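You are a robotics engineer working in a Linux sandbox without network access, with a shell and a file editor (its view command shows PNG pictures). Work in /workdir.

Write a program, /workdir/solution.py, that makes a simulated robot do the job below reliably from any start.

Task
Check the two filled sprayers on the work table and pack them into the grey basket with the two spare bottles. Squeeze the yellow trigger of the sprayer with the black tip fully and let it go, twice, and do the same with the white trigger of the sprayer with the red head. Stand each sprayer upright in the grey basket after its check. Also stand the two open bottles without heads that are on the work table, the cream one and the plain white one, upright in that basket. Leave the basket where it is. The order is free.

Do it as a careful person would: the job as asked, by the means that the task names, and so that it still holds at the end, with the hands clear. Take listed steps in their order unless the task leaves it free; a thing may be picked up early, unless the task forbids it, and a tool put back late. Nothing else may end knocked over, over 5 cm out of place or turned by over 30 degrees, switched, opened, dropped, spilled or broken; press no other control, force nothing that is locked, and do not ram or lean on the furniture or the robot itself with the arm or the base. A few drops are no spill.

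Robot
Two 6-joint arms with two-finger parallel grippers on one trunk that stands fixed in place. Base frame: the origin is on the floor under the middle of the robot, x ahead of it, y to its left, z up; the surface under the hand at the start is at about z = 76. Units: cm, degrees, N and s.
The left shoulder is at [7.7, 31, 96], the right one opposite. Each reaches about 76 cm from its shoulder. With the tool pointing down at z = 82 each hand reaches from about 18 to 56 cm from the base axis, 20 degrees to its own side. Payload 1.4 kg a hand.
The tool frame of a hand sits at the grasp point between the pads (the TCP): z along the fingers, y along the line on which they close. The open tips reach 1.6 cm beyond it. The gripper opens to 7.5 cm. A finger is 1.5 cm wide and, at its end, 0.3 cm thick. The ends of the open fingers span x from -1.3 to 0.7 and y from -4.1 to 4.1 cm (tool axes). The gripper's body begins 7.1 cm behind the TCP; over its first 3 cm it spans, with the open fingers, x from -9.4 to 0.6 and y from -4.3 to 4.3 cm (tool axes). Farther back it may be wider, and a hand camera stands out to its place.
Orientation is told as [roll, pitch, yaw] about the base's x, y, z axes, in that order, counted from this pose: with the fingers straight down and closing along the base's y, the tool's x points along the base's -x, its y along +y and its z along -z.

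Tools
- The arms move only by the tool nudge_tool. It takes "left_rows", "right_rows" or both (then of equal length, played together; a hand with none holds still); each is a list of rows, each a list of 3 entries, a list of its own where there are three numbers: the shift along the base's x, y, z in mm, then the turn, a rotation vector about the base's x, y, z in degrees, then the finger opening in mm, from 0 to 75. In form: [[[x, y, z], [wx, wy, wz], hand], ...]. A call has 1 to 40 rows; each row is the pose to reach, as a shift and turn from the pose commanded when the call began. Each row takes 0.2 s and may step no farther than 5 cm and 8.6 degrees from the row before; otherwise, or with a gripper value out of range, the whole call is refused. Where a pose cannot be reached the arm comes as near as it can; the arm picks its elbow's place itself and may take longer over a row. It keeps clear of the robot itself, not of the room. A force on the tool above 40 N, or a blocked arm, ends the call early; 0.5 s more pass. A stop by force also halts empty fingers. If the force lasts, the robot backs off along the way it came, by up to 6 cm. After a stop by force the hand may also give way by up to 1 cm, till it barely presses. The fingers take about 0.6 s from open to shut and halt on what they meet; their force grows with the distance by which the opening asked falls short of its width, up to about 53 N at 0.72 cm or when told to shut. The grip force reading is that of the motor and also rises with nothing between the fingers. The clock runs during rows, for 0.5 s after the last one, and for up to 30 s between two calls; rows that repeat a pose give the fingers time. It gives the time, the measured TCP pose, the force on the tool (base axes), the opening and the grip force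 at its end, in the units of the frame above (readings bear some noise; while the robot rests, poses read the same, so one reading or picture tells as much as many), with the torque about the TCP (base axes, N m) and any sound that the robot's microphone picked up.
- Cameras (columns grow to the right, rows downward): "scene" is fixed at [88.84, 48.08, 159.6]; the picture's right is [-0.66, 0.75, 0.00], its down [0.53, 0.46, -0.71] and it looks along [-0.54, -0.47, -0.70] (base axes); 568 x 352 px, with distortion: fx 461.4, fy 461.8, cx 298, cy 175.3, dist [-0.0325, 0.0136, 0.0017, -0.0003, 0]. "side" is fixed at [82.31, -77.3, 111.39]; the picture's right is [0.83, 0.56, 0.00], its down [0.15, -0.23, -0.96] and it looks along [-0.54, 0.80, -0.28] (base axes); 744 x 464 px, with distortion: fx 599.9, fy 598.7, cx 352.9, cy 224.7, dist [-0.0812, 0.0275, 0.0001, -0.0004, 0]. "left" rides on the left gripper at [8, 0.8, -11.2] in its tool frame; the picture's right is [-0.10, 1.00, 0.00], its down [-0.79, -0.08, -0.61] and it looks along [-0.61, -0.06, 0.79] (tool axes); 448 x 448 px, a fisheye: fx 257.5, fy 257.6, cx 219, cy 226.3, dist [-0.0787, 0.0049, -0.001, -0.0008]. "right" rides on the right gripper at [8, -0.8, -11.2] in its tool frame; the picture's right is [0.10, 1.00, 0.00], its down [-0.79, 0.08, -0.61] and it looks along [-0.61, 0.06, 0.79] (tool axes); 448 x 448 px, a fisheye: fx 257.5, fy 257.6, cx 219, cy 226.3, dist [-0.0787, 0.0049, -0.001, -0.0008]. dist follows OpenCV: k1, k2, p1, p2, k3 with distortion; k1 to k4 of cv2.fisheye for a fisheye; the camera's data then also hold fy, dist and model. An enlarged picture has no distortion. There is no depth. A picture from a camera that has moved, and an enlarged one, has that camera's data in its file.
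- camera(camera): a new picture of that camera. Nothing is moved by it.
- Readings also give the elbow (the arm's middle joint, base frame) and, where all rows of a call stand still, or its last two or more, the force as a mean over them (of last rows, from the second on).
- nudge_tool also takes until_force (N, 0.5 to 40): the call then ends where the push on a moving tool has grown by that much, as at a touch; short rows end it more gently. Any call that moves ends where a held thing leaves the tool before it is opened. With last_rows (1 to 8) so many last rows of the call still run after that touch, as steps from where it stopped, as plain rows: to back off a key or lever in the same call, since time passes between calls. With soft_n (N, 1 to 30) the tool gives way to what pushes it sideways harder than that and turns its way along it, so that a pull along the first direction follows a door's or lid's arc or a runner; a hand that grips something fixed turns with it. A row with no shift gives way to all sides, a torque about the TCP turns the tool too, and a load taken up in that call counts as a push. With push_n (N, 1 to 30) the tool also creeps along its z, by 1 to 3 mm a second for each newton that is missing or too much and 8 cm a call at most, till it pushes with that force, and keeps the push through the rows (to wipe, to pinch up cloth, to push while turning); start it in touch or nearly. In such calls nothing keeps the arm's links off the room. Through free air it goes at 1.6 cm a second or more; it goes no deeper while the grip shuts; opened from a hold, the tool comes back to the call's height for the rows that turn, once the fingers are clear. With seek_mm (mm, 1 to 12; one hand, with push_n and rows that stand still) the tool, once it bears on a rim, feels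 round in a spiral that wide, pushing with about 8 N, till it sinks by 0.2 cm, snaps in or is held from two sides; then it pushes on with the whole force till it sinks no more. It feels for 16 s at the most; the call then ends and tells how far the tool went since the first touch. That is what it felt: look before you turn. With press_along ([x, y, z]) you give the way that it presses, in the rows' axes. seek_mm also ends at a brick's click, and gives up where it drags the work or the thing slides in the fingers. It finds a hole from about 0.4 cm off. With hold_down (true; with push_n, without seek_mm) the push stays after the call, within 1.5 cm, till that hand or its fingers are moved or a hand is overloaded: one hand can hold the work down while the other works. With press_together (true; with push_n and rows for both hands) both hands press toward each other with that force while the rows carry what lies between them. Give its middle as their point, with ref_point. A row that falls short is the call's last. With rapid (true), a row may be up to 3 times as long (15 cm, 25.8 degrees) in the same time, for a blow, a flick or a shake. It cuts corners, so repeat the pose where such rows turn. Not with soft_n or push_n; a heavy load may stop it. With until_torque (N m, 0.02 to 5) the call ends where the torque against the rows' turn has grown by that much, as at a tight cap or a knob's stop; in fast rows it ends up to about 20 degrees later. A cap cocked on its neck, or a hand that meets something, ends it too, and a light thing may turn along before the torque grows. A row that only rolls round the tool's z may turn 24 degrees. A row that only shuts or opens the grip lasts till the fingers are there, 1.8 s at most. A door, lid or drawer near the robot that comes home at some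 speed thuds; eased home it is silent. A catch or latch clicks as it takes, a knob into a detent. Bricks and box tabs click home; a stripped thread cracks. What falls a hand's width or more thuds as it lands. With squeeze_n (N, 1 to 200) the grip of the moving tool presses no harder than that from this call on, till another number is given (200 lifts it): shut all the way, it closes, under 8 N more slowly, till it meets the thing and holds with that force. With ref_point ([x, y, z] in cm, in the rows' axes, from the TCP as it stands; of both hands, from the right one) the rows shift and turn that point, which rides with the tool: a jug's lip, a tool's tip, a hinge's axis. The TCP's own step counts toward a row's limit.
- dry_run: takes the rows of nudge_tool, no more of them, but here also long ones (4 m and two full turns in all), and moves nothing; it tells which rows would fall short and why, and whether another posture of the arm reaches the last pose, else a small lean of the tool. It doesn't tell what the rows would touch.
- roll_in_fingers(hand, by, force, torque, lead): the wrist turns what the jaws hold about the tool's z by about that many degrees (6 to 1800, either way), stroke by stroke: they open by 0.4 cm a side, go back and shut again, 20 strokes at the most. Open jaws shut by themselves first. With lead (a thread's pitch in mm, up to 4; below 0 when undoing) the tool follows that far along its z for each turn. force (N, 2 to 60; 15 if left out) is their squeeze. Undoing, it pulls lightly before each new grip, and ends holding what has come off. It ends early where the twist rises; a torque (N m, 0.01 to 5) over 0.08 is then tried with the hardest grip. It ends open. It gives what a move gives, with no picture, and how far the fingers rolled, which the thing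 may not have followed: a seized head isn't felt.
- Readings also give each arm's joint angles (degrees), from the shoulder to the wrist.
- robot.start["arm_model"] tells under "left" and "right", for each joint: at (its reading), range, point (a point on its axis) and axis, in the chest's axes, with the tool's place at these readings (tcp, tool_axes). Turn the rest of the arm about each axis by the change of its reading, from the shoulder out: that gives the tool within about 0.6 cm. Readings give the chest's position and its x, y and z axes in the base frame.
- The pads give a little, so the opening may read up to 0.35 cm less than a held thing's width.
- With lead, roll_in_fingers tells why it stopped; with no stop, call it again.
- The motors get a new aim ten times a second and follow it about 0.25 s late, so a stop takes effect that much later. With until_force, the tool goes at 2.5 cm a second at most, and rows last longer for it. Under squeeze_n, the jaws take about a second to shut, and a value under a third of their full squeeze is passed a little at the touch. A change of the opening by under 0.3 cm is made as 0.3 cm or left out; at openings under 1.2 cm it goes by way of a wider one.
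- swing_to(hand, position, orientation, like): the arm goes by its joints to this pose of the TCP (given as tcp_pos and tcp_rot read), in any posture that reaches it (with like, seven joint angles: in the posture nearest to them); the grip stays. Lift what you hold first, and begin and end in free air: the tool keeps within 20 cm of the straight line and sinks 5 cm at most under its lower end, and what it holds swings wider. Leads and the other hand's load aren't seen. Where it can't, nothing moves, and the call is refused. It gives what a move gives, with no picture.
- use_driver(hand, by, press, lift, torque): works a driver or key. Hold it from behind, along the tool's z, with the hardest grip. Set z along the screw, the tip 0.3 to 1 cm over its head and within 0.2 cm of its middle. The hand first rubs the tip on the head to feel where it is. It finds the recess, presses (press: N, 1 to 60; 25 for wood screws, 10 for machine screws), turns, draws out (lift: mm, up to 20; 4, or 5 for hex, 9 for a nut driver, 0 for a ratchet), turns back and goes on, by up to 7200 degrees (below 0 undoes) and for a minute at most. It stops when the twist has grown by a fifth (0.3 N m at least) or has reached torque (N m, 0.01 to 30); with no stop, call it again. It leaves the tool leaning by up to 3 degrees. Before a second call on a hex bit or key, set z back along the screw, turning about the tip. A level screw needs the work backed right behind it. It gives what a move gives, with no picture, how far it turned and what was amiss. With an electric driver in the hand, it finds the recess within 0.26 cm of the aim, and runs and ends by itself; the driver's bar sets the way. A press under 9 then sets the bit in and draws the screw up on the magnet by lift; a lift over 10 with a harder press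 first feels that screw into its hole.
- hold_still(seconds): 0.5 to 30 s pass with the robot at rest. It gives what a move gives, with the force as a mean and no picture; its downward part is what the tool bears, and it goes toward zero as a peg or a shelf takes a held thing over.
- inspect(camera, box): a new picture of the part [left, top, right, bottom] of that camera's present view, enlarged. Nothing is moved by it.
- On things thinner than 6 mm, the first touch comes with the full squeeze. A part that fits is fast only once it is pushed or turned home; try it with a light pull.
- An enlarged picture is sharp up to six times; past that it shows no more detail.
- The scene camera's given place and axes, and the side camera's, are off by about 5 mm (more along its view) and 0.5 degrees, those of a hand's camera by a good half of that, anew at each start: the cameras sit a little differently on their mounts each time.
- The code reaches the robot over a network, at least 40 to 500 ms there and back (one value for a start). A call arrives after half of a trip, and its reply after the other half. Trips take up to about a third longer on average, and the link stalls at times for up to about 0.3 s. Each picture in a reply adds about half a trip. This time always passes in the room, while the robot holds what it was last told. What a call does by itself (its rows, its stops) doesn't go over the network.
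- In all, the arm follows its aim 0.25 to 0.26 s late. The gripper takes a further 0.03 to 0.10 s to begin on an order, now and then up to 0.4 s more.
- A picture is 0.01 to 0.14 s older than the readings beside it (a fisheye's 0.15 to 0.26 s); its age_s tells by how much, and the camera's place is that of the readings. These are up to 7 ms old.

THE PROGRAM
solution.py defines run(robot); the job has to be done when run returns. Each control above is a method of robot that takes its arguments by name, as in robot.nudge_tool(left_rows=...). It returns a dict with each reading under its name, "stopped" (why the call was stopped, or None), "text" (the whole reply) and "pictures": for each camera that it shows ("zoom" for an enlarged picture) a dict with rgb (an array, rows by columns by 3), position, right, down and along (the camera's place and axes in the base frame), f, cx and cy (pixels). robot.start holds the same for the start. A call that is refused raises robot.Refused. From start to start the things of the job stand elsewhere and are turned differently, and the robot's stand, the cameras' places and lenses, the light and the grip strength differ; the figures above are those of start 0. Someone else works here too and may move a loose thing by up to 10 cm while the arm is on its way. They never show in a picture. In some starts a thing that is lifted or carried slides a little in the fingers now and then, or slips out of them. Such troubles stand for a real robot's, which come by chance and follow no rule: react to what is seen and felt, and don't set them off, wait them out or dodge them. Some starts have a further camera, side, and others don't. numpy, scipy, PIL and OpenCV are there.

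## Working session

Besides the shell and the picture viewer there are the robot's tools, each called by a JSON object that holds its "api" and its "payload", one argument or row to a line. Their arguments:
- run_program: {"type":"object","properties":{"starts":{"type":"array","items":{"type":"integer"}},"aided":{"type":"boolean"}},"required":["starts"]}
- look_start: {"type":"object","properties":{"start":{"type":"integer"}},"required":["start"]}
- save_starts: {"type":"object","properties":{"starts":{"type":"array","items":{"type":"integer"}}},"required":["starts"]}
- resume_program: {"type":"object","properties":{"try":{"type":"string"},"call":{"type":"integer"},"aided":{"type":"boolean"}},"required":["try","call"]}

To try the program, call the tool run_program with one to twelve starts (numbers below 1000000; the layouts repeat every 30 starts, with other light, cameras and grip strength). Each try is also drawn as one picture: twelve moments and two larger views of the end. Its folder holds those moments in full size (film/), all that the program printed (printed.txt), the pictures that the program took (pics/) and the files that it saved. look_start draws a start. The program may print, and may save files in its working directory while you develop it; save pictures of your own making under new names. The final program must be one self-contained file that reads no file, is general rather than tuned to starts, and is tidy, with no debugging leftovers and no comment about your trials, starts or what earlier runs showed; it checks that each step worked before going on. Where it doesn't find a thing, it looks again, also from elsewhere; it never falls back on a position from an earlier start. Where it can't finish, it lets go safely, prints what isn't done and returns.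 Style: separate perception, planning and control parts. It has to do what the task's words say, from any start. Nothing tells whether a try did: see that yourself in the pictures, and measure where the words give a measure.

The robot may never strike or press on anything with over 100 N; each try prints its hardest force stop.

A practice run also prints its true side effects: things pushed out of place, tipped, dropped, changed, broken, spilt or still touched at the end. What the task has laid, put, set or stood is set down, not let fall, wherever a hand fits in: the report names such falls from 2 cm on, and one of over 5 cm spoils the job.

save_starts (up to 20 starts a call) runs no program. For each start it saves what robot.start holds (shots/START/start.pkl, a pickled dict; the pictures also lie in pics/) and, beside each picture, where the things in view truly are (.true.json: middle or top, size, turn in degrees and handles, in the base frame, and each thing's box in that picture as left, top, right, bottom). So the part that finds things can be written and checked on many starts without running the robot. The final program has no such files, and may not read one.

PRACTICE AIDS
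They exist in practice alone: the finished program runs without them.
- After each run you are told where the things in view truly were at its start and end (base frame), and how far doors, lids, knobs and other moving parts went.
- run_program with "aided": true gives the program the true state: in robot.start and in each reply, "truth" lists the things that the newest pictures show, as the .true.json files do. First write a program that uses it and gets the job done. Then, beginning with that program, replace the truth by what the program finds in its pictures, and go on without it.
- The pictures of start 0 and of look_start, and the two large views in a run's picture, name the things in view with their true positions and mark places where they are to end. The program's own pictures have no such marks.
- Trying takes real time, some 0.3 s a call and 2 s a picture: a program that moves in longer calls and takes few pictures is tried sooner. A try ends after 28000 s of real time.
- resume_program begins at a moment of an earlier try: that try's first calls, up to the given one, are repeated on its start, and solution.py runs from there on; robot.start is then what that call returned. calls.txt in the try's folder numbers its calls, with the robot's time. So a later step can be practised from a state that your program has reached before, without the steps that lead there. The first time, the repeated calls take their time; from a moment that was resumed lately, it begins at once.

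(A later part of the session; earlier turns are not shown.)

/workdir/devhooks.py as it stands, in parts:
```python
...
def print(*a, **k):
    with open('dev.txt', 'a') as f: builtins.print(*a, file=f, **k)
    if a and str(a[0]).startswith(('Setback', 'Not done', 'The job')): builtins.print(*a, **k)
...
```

{"api": "run_program", "payload": {
  "starts": [70051,70144,70237,70330,70423,70516,70609,70702,70795,70888]
}}

```text
start 70051: the program ran to its end; ended at 367 s after 241 calls; force stops 0; side effects: none; picture: runs/044_start70051/film.png
truly, at the start (base frame, cm): black-tipped spray head trigger middle [37.0, 35.5, 92.4], turned to -0.0 degrees (shut 0.0, open 20.0); spray bottle middle [37.0, 32.0, 83.7], turned -90.0 degrees; grey basket top [42.0, 0.5, 76.3], turned -168.0 degrees; red spray head trigger middle [37.0, -25.5, 92.4], turned to -0.0 degrees (shut 0.0, open 20.0); spray bottle middle [37.0, -22.0, 83.7], turned 90.0 degrees; spray bottle middle [52.0, -21.0, 83.7], turned -90.0 degrees; spray bottle middle [66.8, 34.4, 83.7], turned 173.0 degrees; black-tipped spray head middle [37.0, 32.4, 86.8], turned -90.0 degrees; red spray head middle [37.0, -22.4, 86.8], turned 90.0 degrees; black-tipped spray head nozzle middle [37.0, 36.9, 96.3], turned to 90.0 degrees (shut 0.0, open 90.0); red spray head nozzle middle [37.0, -26.9, 96.3], turned to 90.0 degrees (shut 0.0, open 90.0); basket middle [42.0, 0.5, 81.3], turned -168.0 degrees
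truly, at the end (base frame, cm): black-tipped spray head trigger middle [34.8, 0.9, 92.7], turned to -0.0 degrees (shut 0.0, open 20.0); spray bottle middle [32.4, 3.4, 84.0], turned 134.0 degrees; grey basket top [42.0, 0.5, 76.3], turned -168.0 degrees; red spray head trigger middle [49.0, 2.8, 92.7], turned to -0.0 degrees (shut 0.0, open 20.0); spray bottle middle [46.1, 4.6, 84.0], turned 147.0 degrees; spray bottle middle [40.4, -4.6, 84.0], turned -64.0 degrees; spray bottle middle [51.9, -2.7, 84.0], turned 132.0 degrees; black-tipped spray head middle [32.6, 3.1, 87.1], turned 134.0 degrees; black-tipped spray head nozzle middle [35.8, -0.1, 96.6], turned to 90.0 degrees (shut 0.0, open 90.0); red spray head middle [46.4, 4.4, 87.1], turned 147.0 degrees; red spray head nozzle middle [50.2, 2.0, 96.6], turned to 90.0 degrees (shut 0.0, open 90.0)
truly, parts that move: black-tipped spray head trigger turns from 0 (shut) to 20 (open) degrees: -0 at the start, -0 to 20 on the way, -0 at the end; red spray head trigger turns from 0 (shut) to 20 (open) degrees: -0 at the start, -0 to 20 on the way, -0 at the end; black-tipped spray head nozzle turns from 0 (shut) to 90 (open) degrees: 90 at the start, 90 to 90 on the way, 90 at the end; red spray head nozzle turns from 0 (shut) to 90 (open) degrees: 90 at the start, 90 to 90 on the way, 90 at the end
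The job is done.

start 70144: the program ran to its end; ended at 560 s after 315 calls; force stops 0; side effects: none; picture: runs/044_start70144/film.png
truly, at the start (base frame, cm): black-tipped spray head trigger middle [32.0, 30.4, 92.4], turned to -0.0 degrees (shut 0.0, open 20.0); spray bottle middle [32.0, 27.0, 83.7], turned -90.0 degrees; grey basket top [45.9, -1.1, 76.3], turned -19.0 degrees; red spray head trigger middle [32.0, -30.5, 92.4], turned to -0.0 degrees (shut 0.0, open 20.0); spray bottle middle [32.0, -27.0, 83.7], turned 90.0 degrees; spray bottle middle [44.6, -29.4, 83.7], turned -95.0 degrees; spray bottle middle [59.3, 26.9, 83.7], turned -160.0 degrees; black-tipped spray head middle [32.0, 27.4, 86.8], turned -90.0 degrees; red spray head middle [32.0, -27.4, 86.8], turned 90.0 degrees; black-tipped spray head nozzle middle [32.0, 31.9, 96.3], turned to 90.0 degrees (shut 0.0, open 90.0); red spray head nozzle middle [32.0, -31.9, 96.3], turned to 90.0 degrees (shut 0.0, open 90.0); basket middle [45.9, -1.1, 81.3], turned -19.0 degrees
truly, at the end (base frame, cm): black-tipped spray head trigger middle [42.1, 10.0, 92.7], turned to -0.0 degrees (shut 0.0, open 20.0); spray bottle middle [39.8, 7.5, 84.0], turned -132.0 degrees; grey basket top [45.9, -1.1, 76.3], turned -19.0 degrees; red spray head trigger middle [57.0, -6.6, 92.7], turned to -0.0 degrees (shut 0.0, open 20.0); spray bottle middle [53.9, -8.0, 84.0], turned -155.0 degrees; spray bottle middle [42.1, -4.3, 84.0], turned -59.0 degrees; spray bottle middle [50.9, 2.0, 84.0], turned 155.0 degrees; black-tipped spray head nozzle middle [43.1, 11.1, 96.6], turned to 90.0 degrees (shut 0.0, open 90.0); black-tipped spray head middle [40.1, 7.7, 87.1],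 turned -132.0 degrees; red spray head middle [54.2, -7.8, 87.1], turned -155.0 degrees; red spray head nozzle middle [58.3, -6.0, 96.6], turned to 90.0 degrees (shut 0.0, open 90.0)
truly, parts that move: black-tipped spray head trigger turns from 0 (shut) to 20 (open) degrees: -0 at the start, -0 to 20 on the way, -0 at the end; red spray head trigger turns from 0 (shut) to 20 (open) degrees: -0 at the start, -0 to 20 on the way, -0 at the end; black-tipped spray head nozzle turns from 0 (shut) to 90 (open) degrees: 90 at the start, 90 to 90 on the way, 90 at the end; red spray head nozzle turns from 0 (shut) to 90 (open) degrees: 90 at the start, 90 to 90 on the way, 90 at the end
The job is done.

start 70237: the program ran to its end; ended at 431 s after 250 calls; force stops 0; side effects: none; picture: runs/044_start70237/film.png
truly, at the start (base frame, cm): black-tipped spray head trigger middle [37.0, 25.4, 92.4], turned to -0.0 degrees (shut 0.0, open 20.0); spray bottle middle [37.0, 22.0, 83.7], turned -90.0 degrees; grey basket top [51.9, -8.8, 76.3], turned -167.0 degrees; red spray head trigger middle [37.0, -35.5, 92.4], turned to -0.0 degrees (shut 0.0, open 20.0); spray bottle middle [37.0, -32.0, 83.7], turned 90.0 degrees; spray bottle middle [51.3, -35.3, 83.7], turned -90.0 degrees; spray bottle middle [62.4, 25.5, 83.7], turned -5.0 degrees; red spray head middle [37.0, -32.4, 86.8], turned 90.0 degrees; red spray head nozzle middle [37.0, -36.9, 96.3], turned to 90.0 degrees (shut 0.0, open 90.0); black-tipped spray head nozzle middle [37.0, 26.9, 96.3], turned to 90.0 degrees (shut 0.0, open 90.0); black-tipped spray head middle [37.0, 22.4, 86.8], turned -90.0 degrees; basket middle [51.9, -8.8, 81.3], turned -167.0 degrees; sponge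 middle [60.0, 55.0, 77.6]
truly, at the end (base frame, cm): black-tipped spray head trigger middle [63.8, 0.1, 92.7], turned to -0.0 degrees (shut 0.0, open 20.0); spray bottle middle [60.8, -1.5, 84.0], turned -152.0 degrees; grey basket top [51.9, -8.8, 76.3], turned -167.0 degrees; red spray head trigger middle [47.5, -14.2, 92.7], turned to -0.0 degrees (shut 0.0, open 20.0); spray bottle middle [44.3, -15.4, 84.0], turned -159.0 degrees; spray bottle middle [56.3, -12.6, 84.0], turned -19.0 degrees; spray bottle middle [48.3, -4.8, 84.0], turned -37.0 degrees; red spray head middle [44.6, -15.3, 87.1], turned -159.0 degrees; red spray head nozzle middle [48.8, -13.7, 96.6], turned to 90.0 degrees (shut 0.0, open 90.0)
truly, parts that move: black-tipped spray head trigger turns from 0 (shut) to 20 (open) degrees: -0 at the start, -0 to 20 on the way, -0 at the end; red spray head trigger turns from 0 (shut) to 20 (open) degrees: -0 at the start, -0 to 20 on the way, -0 at the end; red spray head nozzle turns from 0 (shut) to 90 (open) degrees: 90 at the start, 90 to 90 on the way, 90 at the end; black-tipped spray head nozzle turns from 0 (shut) to 90 (open) degrees: 90 at the start, 90 to 90 on the way, 90 at the end; seedling turns from -85 (shut) to 85 (open) degrees: 0 at the start, 0 to 0 on the way, 0 at the end
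The job is done.

start 70330: the program ran to its end; ended at 524 s after 321 calls; force stops 0; side effects: none; picture: runs/044_start70330/film.png
truly, at the start (base frame, cm): black-tipped spray head trigger middle [32.0, 25.4, 92.4], turned to -0.0 degrees (shut 0.0, open 20.0); spray bottle middle [32.0, 22.0, 83.7], turned -90.0 degrees; grey basket top [43.7, -4.3, 76.3], turned 159.0 degrees; red spray head trigger middle [32.0, -35.5, 92.4], turned to -0.0 degrees (shut 0.0, open 20.0); spray bottle middle [32.0, -32.0, 83.7], turned 90.0 degrees; spray bottle middle [48.3, -43.1, 83.7], turned 177.0 degrees; spray bottle middle [60.9, 22.6, 83.7], turned -76.0 degrees; red spray head middle [32.0, -32.4, 86.8], turned 90.0 degrees; red spray head nozzle middle [32.0, -36.9, 96.3], turned to 90.0 degrees (shut 0.0, open 90.0); black-tipped spray head nozzle middle [32.0, 26.9, 96.3], turned to 90.0 degrees (shut 0.0, open 90.0); black-tipped spray head middle [32.0, 22.4, 86.8], turned -90.0 degrees; basket middle [43.7, -4.3, 81.3], turned 159.0 degrees; sponge middle [55.0, 55.0, 77.6]
truly, at the end (base frame, cm): black-tipped spray head trigger middle [32.5, -4.2, 92.7], turned to -0.0 degrees (shut 0.0, open 20.0); spray bottle middle [34.6, -7.0, 84.0], turned -52.0 degrees; grey basket top [43.7, -4.3, 76.3], turned 159.0 degrees; red spray head trigger middle [58.5, -0.5, 92.7], turned to -0.0 degrees (shut 0.0, open 20.0); spray bottle middle [55.5, -2.3, 84.0], turned -150.0 degrees; spray bottle middle [44.8, -10.0, 84.0], turned -132.0 degrees; spray bottle middle [43.0, 0.9, 84.0], turned -105.0 degrees; black-tipped spray head middle [34.3, -6.7, 87.1], turned -52.0 degrees; black-tipped spray head nozzle middle [31.6,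 -3.1, 96.6], turned to 90.0 degrees (shut 0.0, open 90.0); red spray head middle [55.8, -2.1, 87.1], turned -150.0 degrees; basket middle [43.7, -4.3, 81.3], turned 159.0 degrees
truly, parts that move: black-tipped spray head trigger turns from 0 (shut) to 20 (open) degrees: -0 at the start, -0 to 20 on the way, -0 at the end; red spray head trigger turns from 0 (shut) to 20 (open) degrees: -0 at the start, -0 to 20 on the way, -0 at the end; red spray head nozzle turns from 0 (shut) to 90 (open) degrees: 90 at the start, 90 to 90 on the way, 90 at the end; black-tipped spray head nozzle turns from 0 (shut) to 90 (open) degrees: 90 at the start, 90 to 90 on the way, 90 at the end
The job is done.

start 70423: the program ran to its end; ended at 429 s after 285 calls; force stops 0; side effects: none; picture: runs/044_start70423/film.png
truly, at the start (base frame, cm): black-tipped spray head trigger middle [42.0, 30.4, 92.4], turned to -0.0 degrees (shut 0.0, open 20.0); spray bottle middle [42.0, 27.0, 83.7], turned -90.0 degrees; grey basket top [53.7, -0.4, 76.3], turned 23.0 degrees; red spray head trigger middle [42.0, -30.5, 92.4], turned to -0.0 degrees (shut 0.0, open 20.0); spray bottle middle [42.0, -27.0, 83.7], turned 90.0 degrees; spray bottle middle [53.8, -39.9, 83.7], turned -1.0 degrees; spray bottle middle [66.1, 29.5, 83.7], turned -159.0 degrees; red spray head middle [42.0, -27.4, 86.8], turned 90.0 degrees; black-tipped spray head nozzle middle [42.0, 31.9, 96.3], turned to 90.0 degrees (shut 0.0, open 90.0); red spray head nozzle middle [42.0, -31.9, 96.3], turned to 90.0 degrees (shut 0.0, open 90.0); black-tipped spray head middle [42.0, 27.4, 86.8], turned -90.0 degrees; basket middle [53.7, -0.4, 81.3], turned 23.0 degrees; sponge middle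 [65.0, 60.0, 77.6]
truly, at the end (base frame, cm): black-tipped spray head trigger middle [62.7, -1.3, 92.7], turned to -0.0 degrees (shut 0.0, open 20.0); spray bottle middle [59.6, -2.9, 84.0], turned -153.0 degrees; grey basket top [53.7, -0.4, 76.3], turned 23.0 degrees; red spray head trigger middle [50.3, -12.2, 92.7], turned to -0.0 degrees (shut 0.0, open 20.0); spray bottle middle [48.4, -9.3, 84.0], turned 123.0 degrees; spray bottle middle [49.2, 3.1, 84.0], turned 50.0 degrees; spray bottle middle [60.5, 7.2, 84.0], turned -166.0 degrees; red spray head nozzle middle [51.0, -13.3, 96.6], turned to 90.0 degrees (shut 0.0, open 90.0); red spray head middle [48.6, -9.6, 87.1], turned 123.0 degrees
truly, parts that move: black-tipped spray head trigger turns from 0 (shut) to 20 (open) degrees: -0 at the start, -0 to 20 on the way, -0 at the end; red spray head trigger turns from 0 (shut) to 20 (open) degrees: -0 at the start, -0 to 20 on the way, -0 at the end; black-tipped spray head nozzle turns from 0 (shut) to 90 (open) degrees: 90 at the start, 90 to 90 on the way, 90 at the end; red spray head nozzle turns from 0 (shut) to 90 (open) degrees: 90 at the start, 90 to 90 on the way, 90 at the end
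The job is done.

start 70516: the program ran to its end; ended at 425 s after 249 calls; force stops 0; side effects: none; picture: runs/044_start70516/film.png
truly, at the start (base frame, cm): black-tipped spray head trigger middle [37.0, 35.5, 92.4], turned to -0.0 degrees (shut 0.0, open 20.0); spray bottle middle [37.0, 32.0, 83.7], turned -90.0 degrees; grey basket top [56.7, 4.0, 76.3], turned 81.0 degrees; red spray head trigger middle [37.0, -25.5, 92.4], turned to -0.0 degrees (shut 0.0, open 20.0); spray bottle middle [37.0, -22.0, 83.7], turned 90.0 degrees; spray bottle middle [49.0, -21.1, 83.7], turned 90.0 degrees; spray bottle middle [58.4, 38.7, 83.7], turned -174.0 degrees; black-tipped spray head nozzle middle [37.0, 36.9, 96.3], turned to 90.0 degrees (shut 0.0, open 90.0); red spray head middle [37.0, -22.4, 86.8], turned 90.0 degrees; black-tipped spray head middle [37.0, 32.4, 86.8], turned -90.0 degrees; red spray head nozzle middle [37.0, -26.9, 96.3], turned to 90.0 degrees (shut 0.0, open 90.0); basket middle [56.7, 4.0, 81.3], turned 81.0 degrees
truly, at the end (base frame, cm): black-tipped spray head trigger middle [65.4, 2.8, 92.7], turned to -0.0 degrees (shut 0.0, open 20.0); spray bottle middle [62.4, 1.2, 84.0], turned -151.0 degrees; grey basket top [56.9, 4.0, 76.3], turned 81.0 degrees; red spray head trigger middle [67.4, 10.5, 92.7], turned to -0.0 degrees (shut 0.0, open 20.0); spray bottle middle [64.1, 11.5, 84.0], turned 162.0 degrees; spray bottle middle [50.9, -3.8, 84.0], turned 102.0 degrees; spray bottle middle [52.8, 7.5, 84.0], turned 166.0 degrees
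truly, parts that move: black-tipped spray head trigger turns from 0 (shut) to 20 (open) degrees: -0 at the start, -0 to 20 on the way, -0 at the end; red spray head trigger turns from 0 (shut) to 20 (open) degrees: -0 at the start, -0 to 20 on the way, -0 at the end; black-tipped spray head nozzle turns from 0 (shut) to 90 (open) degrees: 90 at the start, 90 to 90 on the way, 90 at the end; red spray head nozzle turns from 0 (shut) to 90 (open) degrees: 90 at the start, 90 to 90 on the way, 90 at the end; seedling turns from -85 (shut) to 85 (open) degrees: 0 at the start, 0 to 0 on the way, 0 at the end; seedling turns from -85 (shut) to 85 (open) degrees: 0 at the start, 0 to 0 on the way, 0 at the end; seedling turns from -85 (shut) to 85 (open) degrees: 0 at the start, 0 to 0 on the way, 0 at the end
The job is done.

start 70609: the program ran to its end; ended at 481 s after 319 calls; force stops 0; side effects: none; picture: runs/044_start70609/film.png
truly, at the start (base frame, cm): black-tipped spray head trigger middle [32.0, 30.4, 92.4], turned to -0.0 degrees (shut 0.0, open 20.0); spray bottle middle [32.0, 27.0, 83.7], turned -90.0 degrees; grey basket top [52.5, -6.5, 76.3], turned -85.0 degrees; red spray head trigger middle [32.0, -30.5, 92.4], turned to -0.0 degrees (shut 0.0, open 20.0); spray bottle middle [32.0, -27.0, 83.7], turned 90.0 degrees; spray bottle middle [49.0, -32.7, 83.7], turned 177.0 degrees; spray bottle middle [57.7, 26.2, 83.7], turned -81.0 degrees; black-tipped spray head nozzle middle [32.0, 31.9, 96.3], turned to 90.0 degrees (shut 0.0, open 90.0); black-tipped spray head middle [32.0, 27.4, 86.8], turned -90.0 degrees; red spray head middle [32.0, -27.4, 86.8], turned 90.0 degrees; red spray head nozzle middle [32.0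, -31.9, 96.3], turned to 90.0 degrees (shut 0.0, open 90.0); basket middle [52.5, -6.5, 81.3], turned -85.0 degrees; sponge middle [55.0, 60.0, 77.6]
truly, at the end (base frame, cm): black-tipped spray head trigger middle [45.1, 2.9, 92.7], turned to -0.0 degrees (shut 0.0, open 20.0); spray bottle middle [48.0, 0.9, 84.0], turned -34.0 degrees; grey basket top [52.5, -6.5, 76.3], turned -85.0 degrees; red spray head trigger middle [52.3, -13.0, 92.7], turned to -0.0 degrees (shut 0.0, open 20.0); spray bottle middle [49.3, -11.3, 84.0], turned 151.0 degrees; spray bottle middle [58.7, -14.8, 84.0], turned 168.0 degrees; spray bottle middle [57.2, -3.5, 84.0], turned -79.0 degrees; red spray head middle [49.6, -11.5, 87.1], turned 151.0 degrees; black-tipped spray head nozzle middle [44.0, 3.7, 96.6], turned to 90.0 degrees (shut 0.0, open 90.0); red spray head nozzle middle [53.6, -13.6, 96.6], turned to 90.0 degrees (shut 0.0, open 90.0); black-tipped spray head middle [47.7, 1.2, 87.1], turned -34.0 degrees
truly, parts that move: black-tipped spray head trigger turns from 0 (shut) to 20 (open) degrees: -0 at the start, -0 to 20 on the way, -0 at the end; red spray head trigger turns from 0 (shut) to 20 (open) degrees: -0 at the start, -0 to 20 on the way, -0 at the end; black-tipped spray head nozzle turns from 0 (shut) to 90 (open) degrees: 90 at the start, 90 to 90 on the way, 90 at the end; red spray head nozzle turns from 0 (shut) to 90 (open) degrees: 90 at the start, 90 to 90 on the way, 90 at the end
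The job is done.

start 70702: the program ran to its end; ended at 544 s after 312 calls; force stops 0; side effects: none; picture: runs/044_start70702/film.png
truly, at the start (base frame, cm): black-tipped spray head trigger middle [32.0, 35.4, 92.4], turned to -0.0 degrees (shut 0.0, open 20.0); spray bottle middle [32.0, 32.0, 83.7], turned -90.0 degrees; grey basket top [39.9, 2.5, 76.3], turned -177.0 degrees; red spray head trigger middle [32.0, -25.5, 92.4], turned to -0.0 degrees (shut 0.0, open 20.0); spray bottle middle [32.0, -22.0, 83.7], turned 90.0 degrees; spray bottle middle [49.7, -22.8, 83.7], turned 89.0 degrees; spray bottle middle [50.1, 30.0, 83.7], turned -9.0 degrees; red spray head middle [32.0, -22.4, 86.8], turned 90.0 degrees; black-tipped spray head middle [32.0, 32.4, 86.8], turned -90.0 degrees; red spray head nozzle middle [32.0, -26.9, 96.3], turned to 90.0 degrees (shut 0.0, open 90.0); basket middle [39.9, 2.5, 81.3], turned -177.0 degrees; black-tipped spray head nozzle middle [32.0, 36.9, 96.3], turned to 90.0 degrees (shut 0.0, open 90.0)
truly, at the end (base frame, cm): black-tipped spray head trigger middle [33.4, 4.0, 92.7], turned to -0.0 degrees (shut 0.0, open 20.0); spray bottle middle [30.9, 6.4, 84.0], turned 137.0 degrees; grey basket top [39.9, 2.5, 76.3], turned -176.0 degrees; red spray head trigger middle [48.0, 4.4, 92.7], turned to -0.0 degrees (shut 0.0, open 20.0); spray bottle middle [45.1, 6.2, 84.0], turned 148.0 degrees; spray bottle middle [37.6, -2.4, 84.0], turned 121.0 degrees; spray bottle middle [49.8, -2.2, 84.0], turned -90.0 degrees; black-tipped spray head middle [31.2, 6.1, 87.1], turned 137.0 degrees; black-tipped spray head nozzle middle [34.5, 3.0, 96.6], turned to 90.0 degrees (shut 0.0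, open 90.0); red spray head middle [45.4, 6.0, 87.1], turned 148.0 degrees; red spray head nozzle middle [49.2, 3.6, 96.6], turned to 90.0 degrees (shut 0.0, open 90.0); basket middle [39.9, 2.5, 81.3], turned -176.0 degrees
truly, parts that move: black-tipped spray head trigger turns from 0 (shut) to 20 (open) degrees: -0 at the start, -0 to 20 on the way, -0 at the end; red spray head trigger turns from 0 (shut) to 20 (open) degrees: -0 at the start, -0 to 20 on the way, -0 at the end; red spray head nozzle turns from 0 (shut) to 90 (open) degrees: 90 at the start, 90 to 90 on the way, 90 at the end; black-tipped spray head nozzle turns from 0 (shut) to 90 (open) degrees: 90 at the start, 90 to 90 on the way, 90 at the end
The job is done.

start 70795: the program ran to its end; ended at 441 s after 312 calls; force stops 0; side effects: none; picture: runs/044_start70795/film.png
truly, at the start (base frame, cm): black-tipped spray head trigger middle [32.0, 30.4, 92.4], turned to -0.0 degrees (shut 0.0, open 20.0); spray bottle middle [32.0, 27.0, 83.7], turned -90.0 degrees; grey basket top [39.7, -0.7, 76.3], turned 30.0 degrees; red spray head trigger middle [32.0, -30.5, 92.4], turned to -0.0 degrees (shut 0.0, open 20.0); spray bottle middle [32.0, -27.0, 83.7], turned 90.0 degrees; spray bottle middle [49.5, -37.2, 83.7], turned 88.0 degrees; spray bottle middle [57.9, 33.4, 83.7], turned 79.0 degrees; black-tipped spray head middle [32.0, 27.4, 86.8], turned -90.0 degrees; red spray head middle [32.0, -27.4, 86.8], turned 90.0 degrees; basket middle [39.7, -0.7, 81.3], turned 30.0 degrees; black-tipped spray head nozzle middle [32.0, 31.9, 96.3], turned to 90.0 degrees (shut 0.0, open 90.0); red spray head nozzle middle [32.0, -31.9, 96.3], turned to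 90.0 degrees (shut 0.0, open 90.0)
truly, at the end (base frame, cm): black-tipped spray head trigger middle [44.2, 8.4, 92.7], turned to -0.0 degrees (shut 0.0, open 20.0); spray bottle middle [47.1, 6.7, 84.0], turned -31.0 degrees; grey basket top [39.7, -0.7, 76.3], turned 30.0 degrees; red spray head trigger middle [37.2, 4.5, 92.7], turned to -0.0 degrees (shut 0.0, open 20.0); spray bottle middle [34.9, 1.9, 84.0], turned -132.0 degrees; spray bottle middle [45.0, -3.1, 84.0], turned 118.0 degrees; spray bottle middle [34.8, -9.8, 84.0], turned 18.0 degrees; black-tipped spray head nozzle middle [43.0, 9.1, 96.6], turned to 90.0 degrees (shut 0.0, open 90.0); red spray head nozzle middle [38.1, 5.5, 96.6], turned to 90.0 degrees (shut 0.0, open 90.0); red spray head middle [35.1, 2.2, 87.1], turned -132.0 degrees; black-tipped spray head middle [46.8, 6.8, 87.1], turned -31.0 degrees; basket middle [39.7, -0.7, 81.3], turned 30.0 degrees
truly, parts that move: black-tipped spray head trigger turns from 0 (shut) to 20 (open) degrees: -0 at the start, -0 to 20 on the way, -0 at the end; red spray head trigger turns from 0 (shut) to 20 (open) degrees: -0 at the start, -0 to 20 on the way, -0 at the end; black-tipped spray head nozzle turns from 0 (shut) to 90 (open) degrees: 90 at the start, 90 to 90 on the way, 90 at the end; red spray head nozzle turns from 0 (shut) to 90 (open) degrees: 90 at the start, 90 to 90 on the way, 90 at the end; seedling turns from -85 (shut) to 85 (open) degrees: 0 at the start, 0 to 0 on the way, 0 at the end; seedling turns from -85 (shut) to 85 (open) degrees: 0 at the start, 0 to 0 on the way, 0 at the end; seedling turns from -85 (shut) to 85 (open) degrees: 0 at the start, 0 to 0 on the way, 0 at the end
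The job is done.

start 70888: the program ran to its end; ended at 485 s after 334 calls; force stops 0; side effects: none; picture: runs/044_start70888/film.png
truly, at the start (base frame, cm): black-tipped spray head trigger middle [32.0, 30.4, 92.4], turned to -0.0 degrees (shut 0.0, open 20.0); spray bottle middle [32.0, 27.0, 83.7], turned -90.0 degrees; grey basket top [35.0, -1.4, 76.3], turned 93.0 degrees; red spray head trigger middle [32.0, -30.5, 92.4], turned to -0.0 degrees (shut 0.0, open 20.0); spray bottle middle [32.0, -27.0, 83.7], turned 90.0 degrees; spray bottle middle [47.0, -30.9, 83.7], turned -88.0 degrees; spray bottle middle [60.3, 33.5, 83.7], turned 21.0 degrees; red spray head middle [32.0, -27.4, 86.8], turned 90.0 degrees; black-tipped spray head middle [32.0, 27.4, 86.8], turned -90.0 degrees; black-tipped spray head nozzle middle [32.0, 31.9, 96.3], turned to 90.0 degrees (shut 0.0, open 90.0); red spray head nozzle middle [32.0, -31.9, 96.3], turned to 90.0 degrees (shut 0.0, open 90.0); basket middle [35.0, -1.4, 81.3], turned 93.0 degrees
truly, at the end (base frame, cm): black-tipped spray head trigger middle [29.1, 7.8, 92.7], turned to -0.0 degrees (shut 0.0, open 20.0); spray bottle middle [31.6, 5.4, 84.0], turned -43.0 degrees; grey basket top [35.0, -1.4, 76.3], turned 93.0 degrees; red spray head trigger middle [34.3, -9.2, 92.7], turned to -0.0 degrees (shut 0.0, open 20.0); spray bottle middle [31.6, -7.0, 84.0], turned 140.0 degrees; spray bottle middle [40.4, 1.9, 84.0], turned -74.0 degrees; spray bottle middle [40.7, -10.5, 84.0], turned -32.0 degrees; black-tipped spray head nozzle middle [28.1, 8.8, 96.6], turned to 90.0 degrees (shut 0.0, open 90.0); red spray head nozzle middle [35.3, -10.2, 96.6], turned to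 90.0 degrees (shut 0.0, open 90.0); red spray head middle [31.9, -7.3, 87.1], turned 140.0 degrees; black-tipped spray head middle [31.3, 5.7, 87.1], turned -43.0 degrees; basket middle [35.0, -1.4, 81.3], turned 93.0 degrees
truly, parts that move: black-tipped spray head trigger turns from 0 (shut) to 20 (open) degrees: -0 at the start, -0 to 20 on the way, -0 at the end; red spray head trigger turns from 0 (shut) to 20 (open) degrees: -0 at the start, -0 to 20 on the way, -0 at the end; black-tipped spray head nozzle turns from 0 (shut) to 90 (open) degrees: 90 at the start, 90 to 90 on the way, 90 at the end; red spray head nozzle turns from 0 (shut) to 90 (open) degrees: 90 at the start, 90 to 90 on the way, 90 at the end; seedling turns from -85 (shut) to 85 (open) degrees: 0 at the start, 0 to 0 on the way, 0 at the end; seedling turns from -85 (shut) to 85 (open) degrees: 0 at the start, 0 to 0 on the way, 0 at the end; seedling turns from -85 (shut) to 85 (open) degrees: 0 at the start, 0 to 0 on the way, 0 at the end; seedling turns from -85 (shut) to 85 (open) degrees: 0 at the start, 0 to 0 on the way, 0 at the end
The job is done.
```

```bash
cd /workdir && cmp solution.py runs/044_start70888/solution.py && echo same && python3 - <<'EOF'
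import cv2,glob,re,os,numpy as np
rows,ends=[],[]
for d in sorted(glob.glob('runs/044_*')):
    kinds=''.join(l.split()[3][0] for l in open(d+'/calls.txt'))
    pics=sorted(p for p in glob.glob(d+'/pics/*.png') if not os.path.basename(p).startswith('000'))
    assert len(pics)==kinds.count('c'),(d,len(pics),kinds.count('c'))
    ims=[]
    for m in re.finditer(r'(?<=n)c(?=ncccn)',kinds):
        k=kinds[:m.start()].count('c')
        ims+=[cv2.resize(cv2.imread(p)[60:340,80:370],(186,180)) for p in pics[k:k+2]]
    print(d,len(ims)//2,'squeezes')
    r=np.hstack((ims+[np.zeros((180,186,3),np.uint8)]*8)[:8]); cv2.putText(r,d[-5:],(3,16),0,0.55,(0,255,255),2); rows.append(r)
    e=cv2.resize(cv2.imread([p for p in pics if p.endswith('side.png')][-1]),(480,300)); cv2.putText(e,d[-5:],(3,18),0,0.6,(0,255,255),2); ends.append(e)
cv2.imwrite('/tmp/sq.png',np.vstack(rows)); cv2.imwrite('/tmp/ends.png',np.vstack([np.hstack(ends[:5]),np.hstack(ends[5:])]))
EOF
```

```text
same
runs/044_start70051 4 squeezes
runs/044_start70144 4 squeezes
runs/044_start70237 4 squeezes
runs/044_start70330 4 squeezes
runs/044_start70423 4 squeezes
runs/044_start70516 4 squeezes
runs/044_start70609 4 squeezes
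runs/044_start70702 4 squeezes
runs/044_start70795 4 squeezes
runs/044_start70888 4 squeezes
```

View /tmp/sq.png

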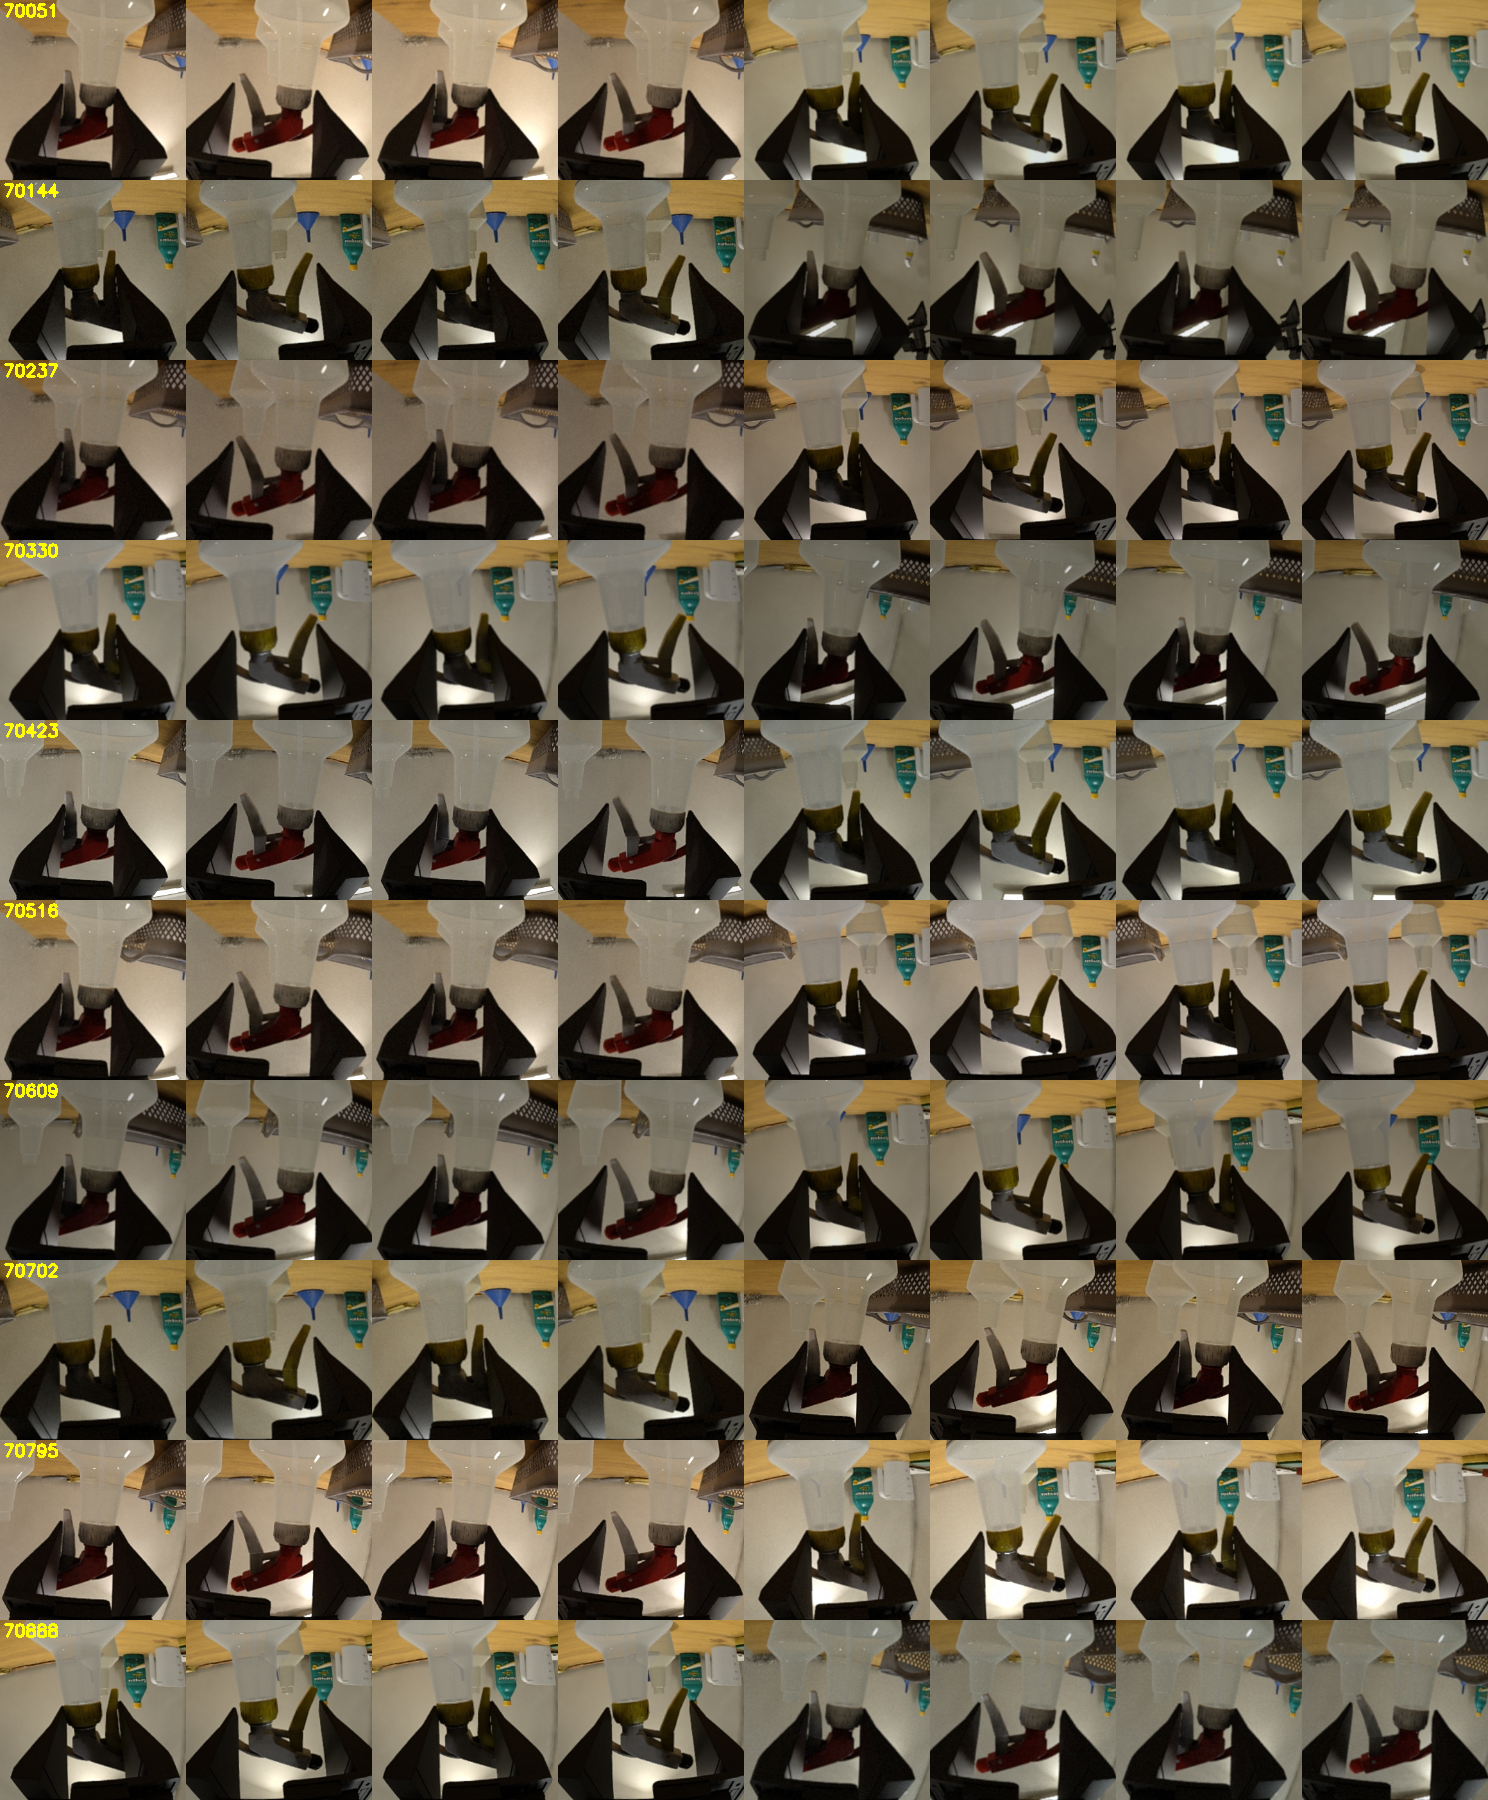

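View /tmp/ends.png

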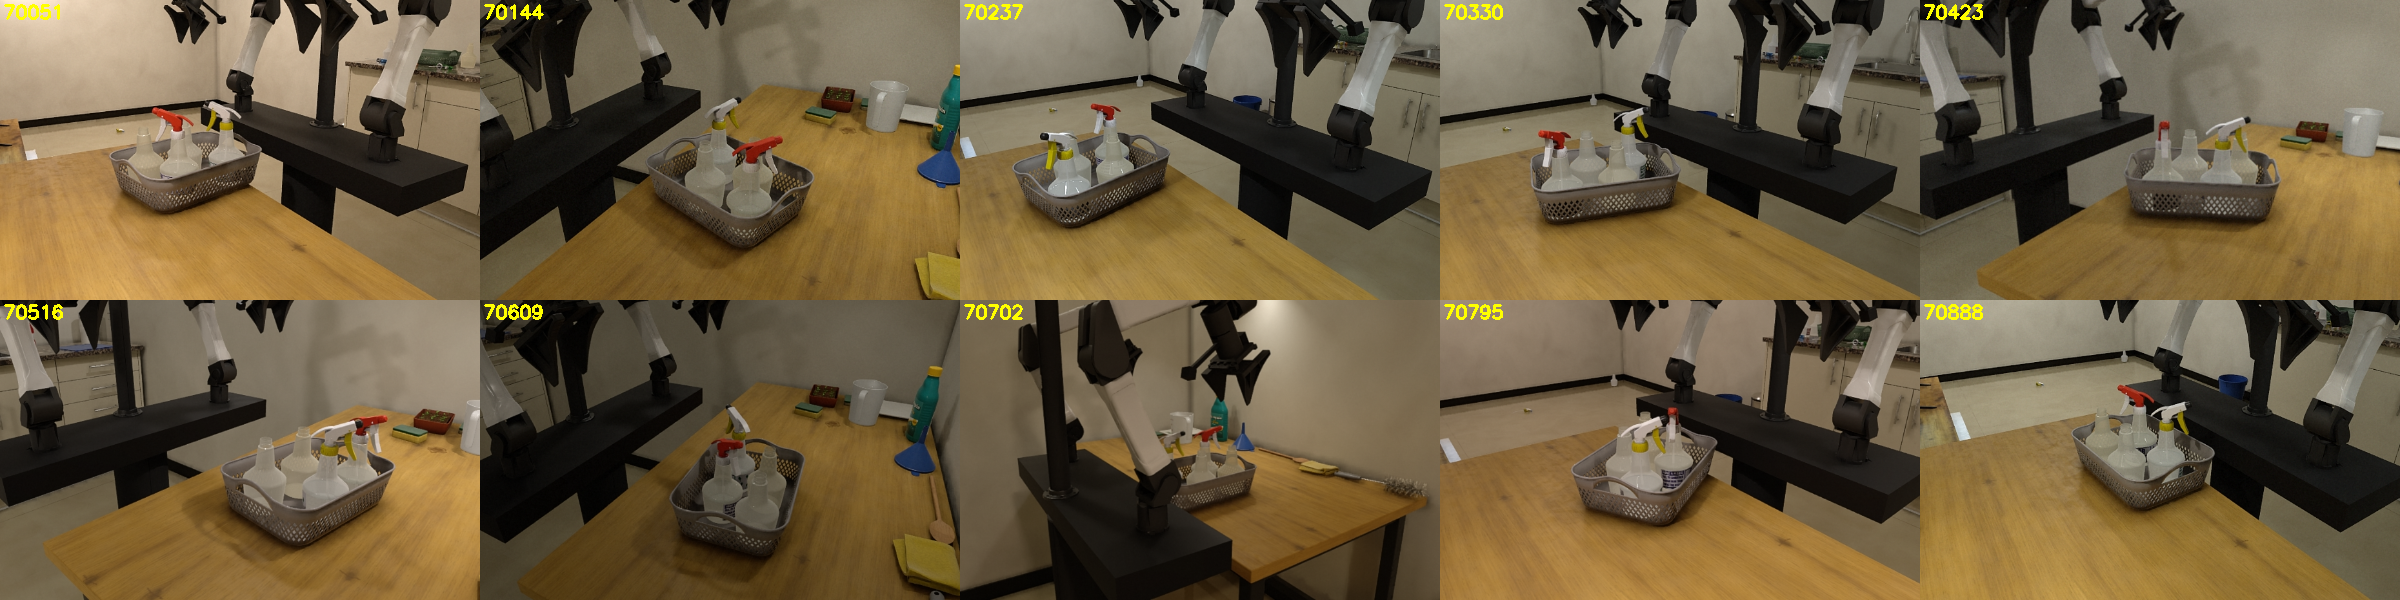

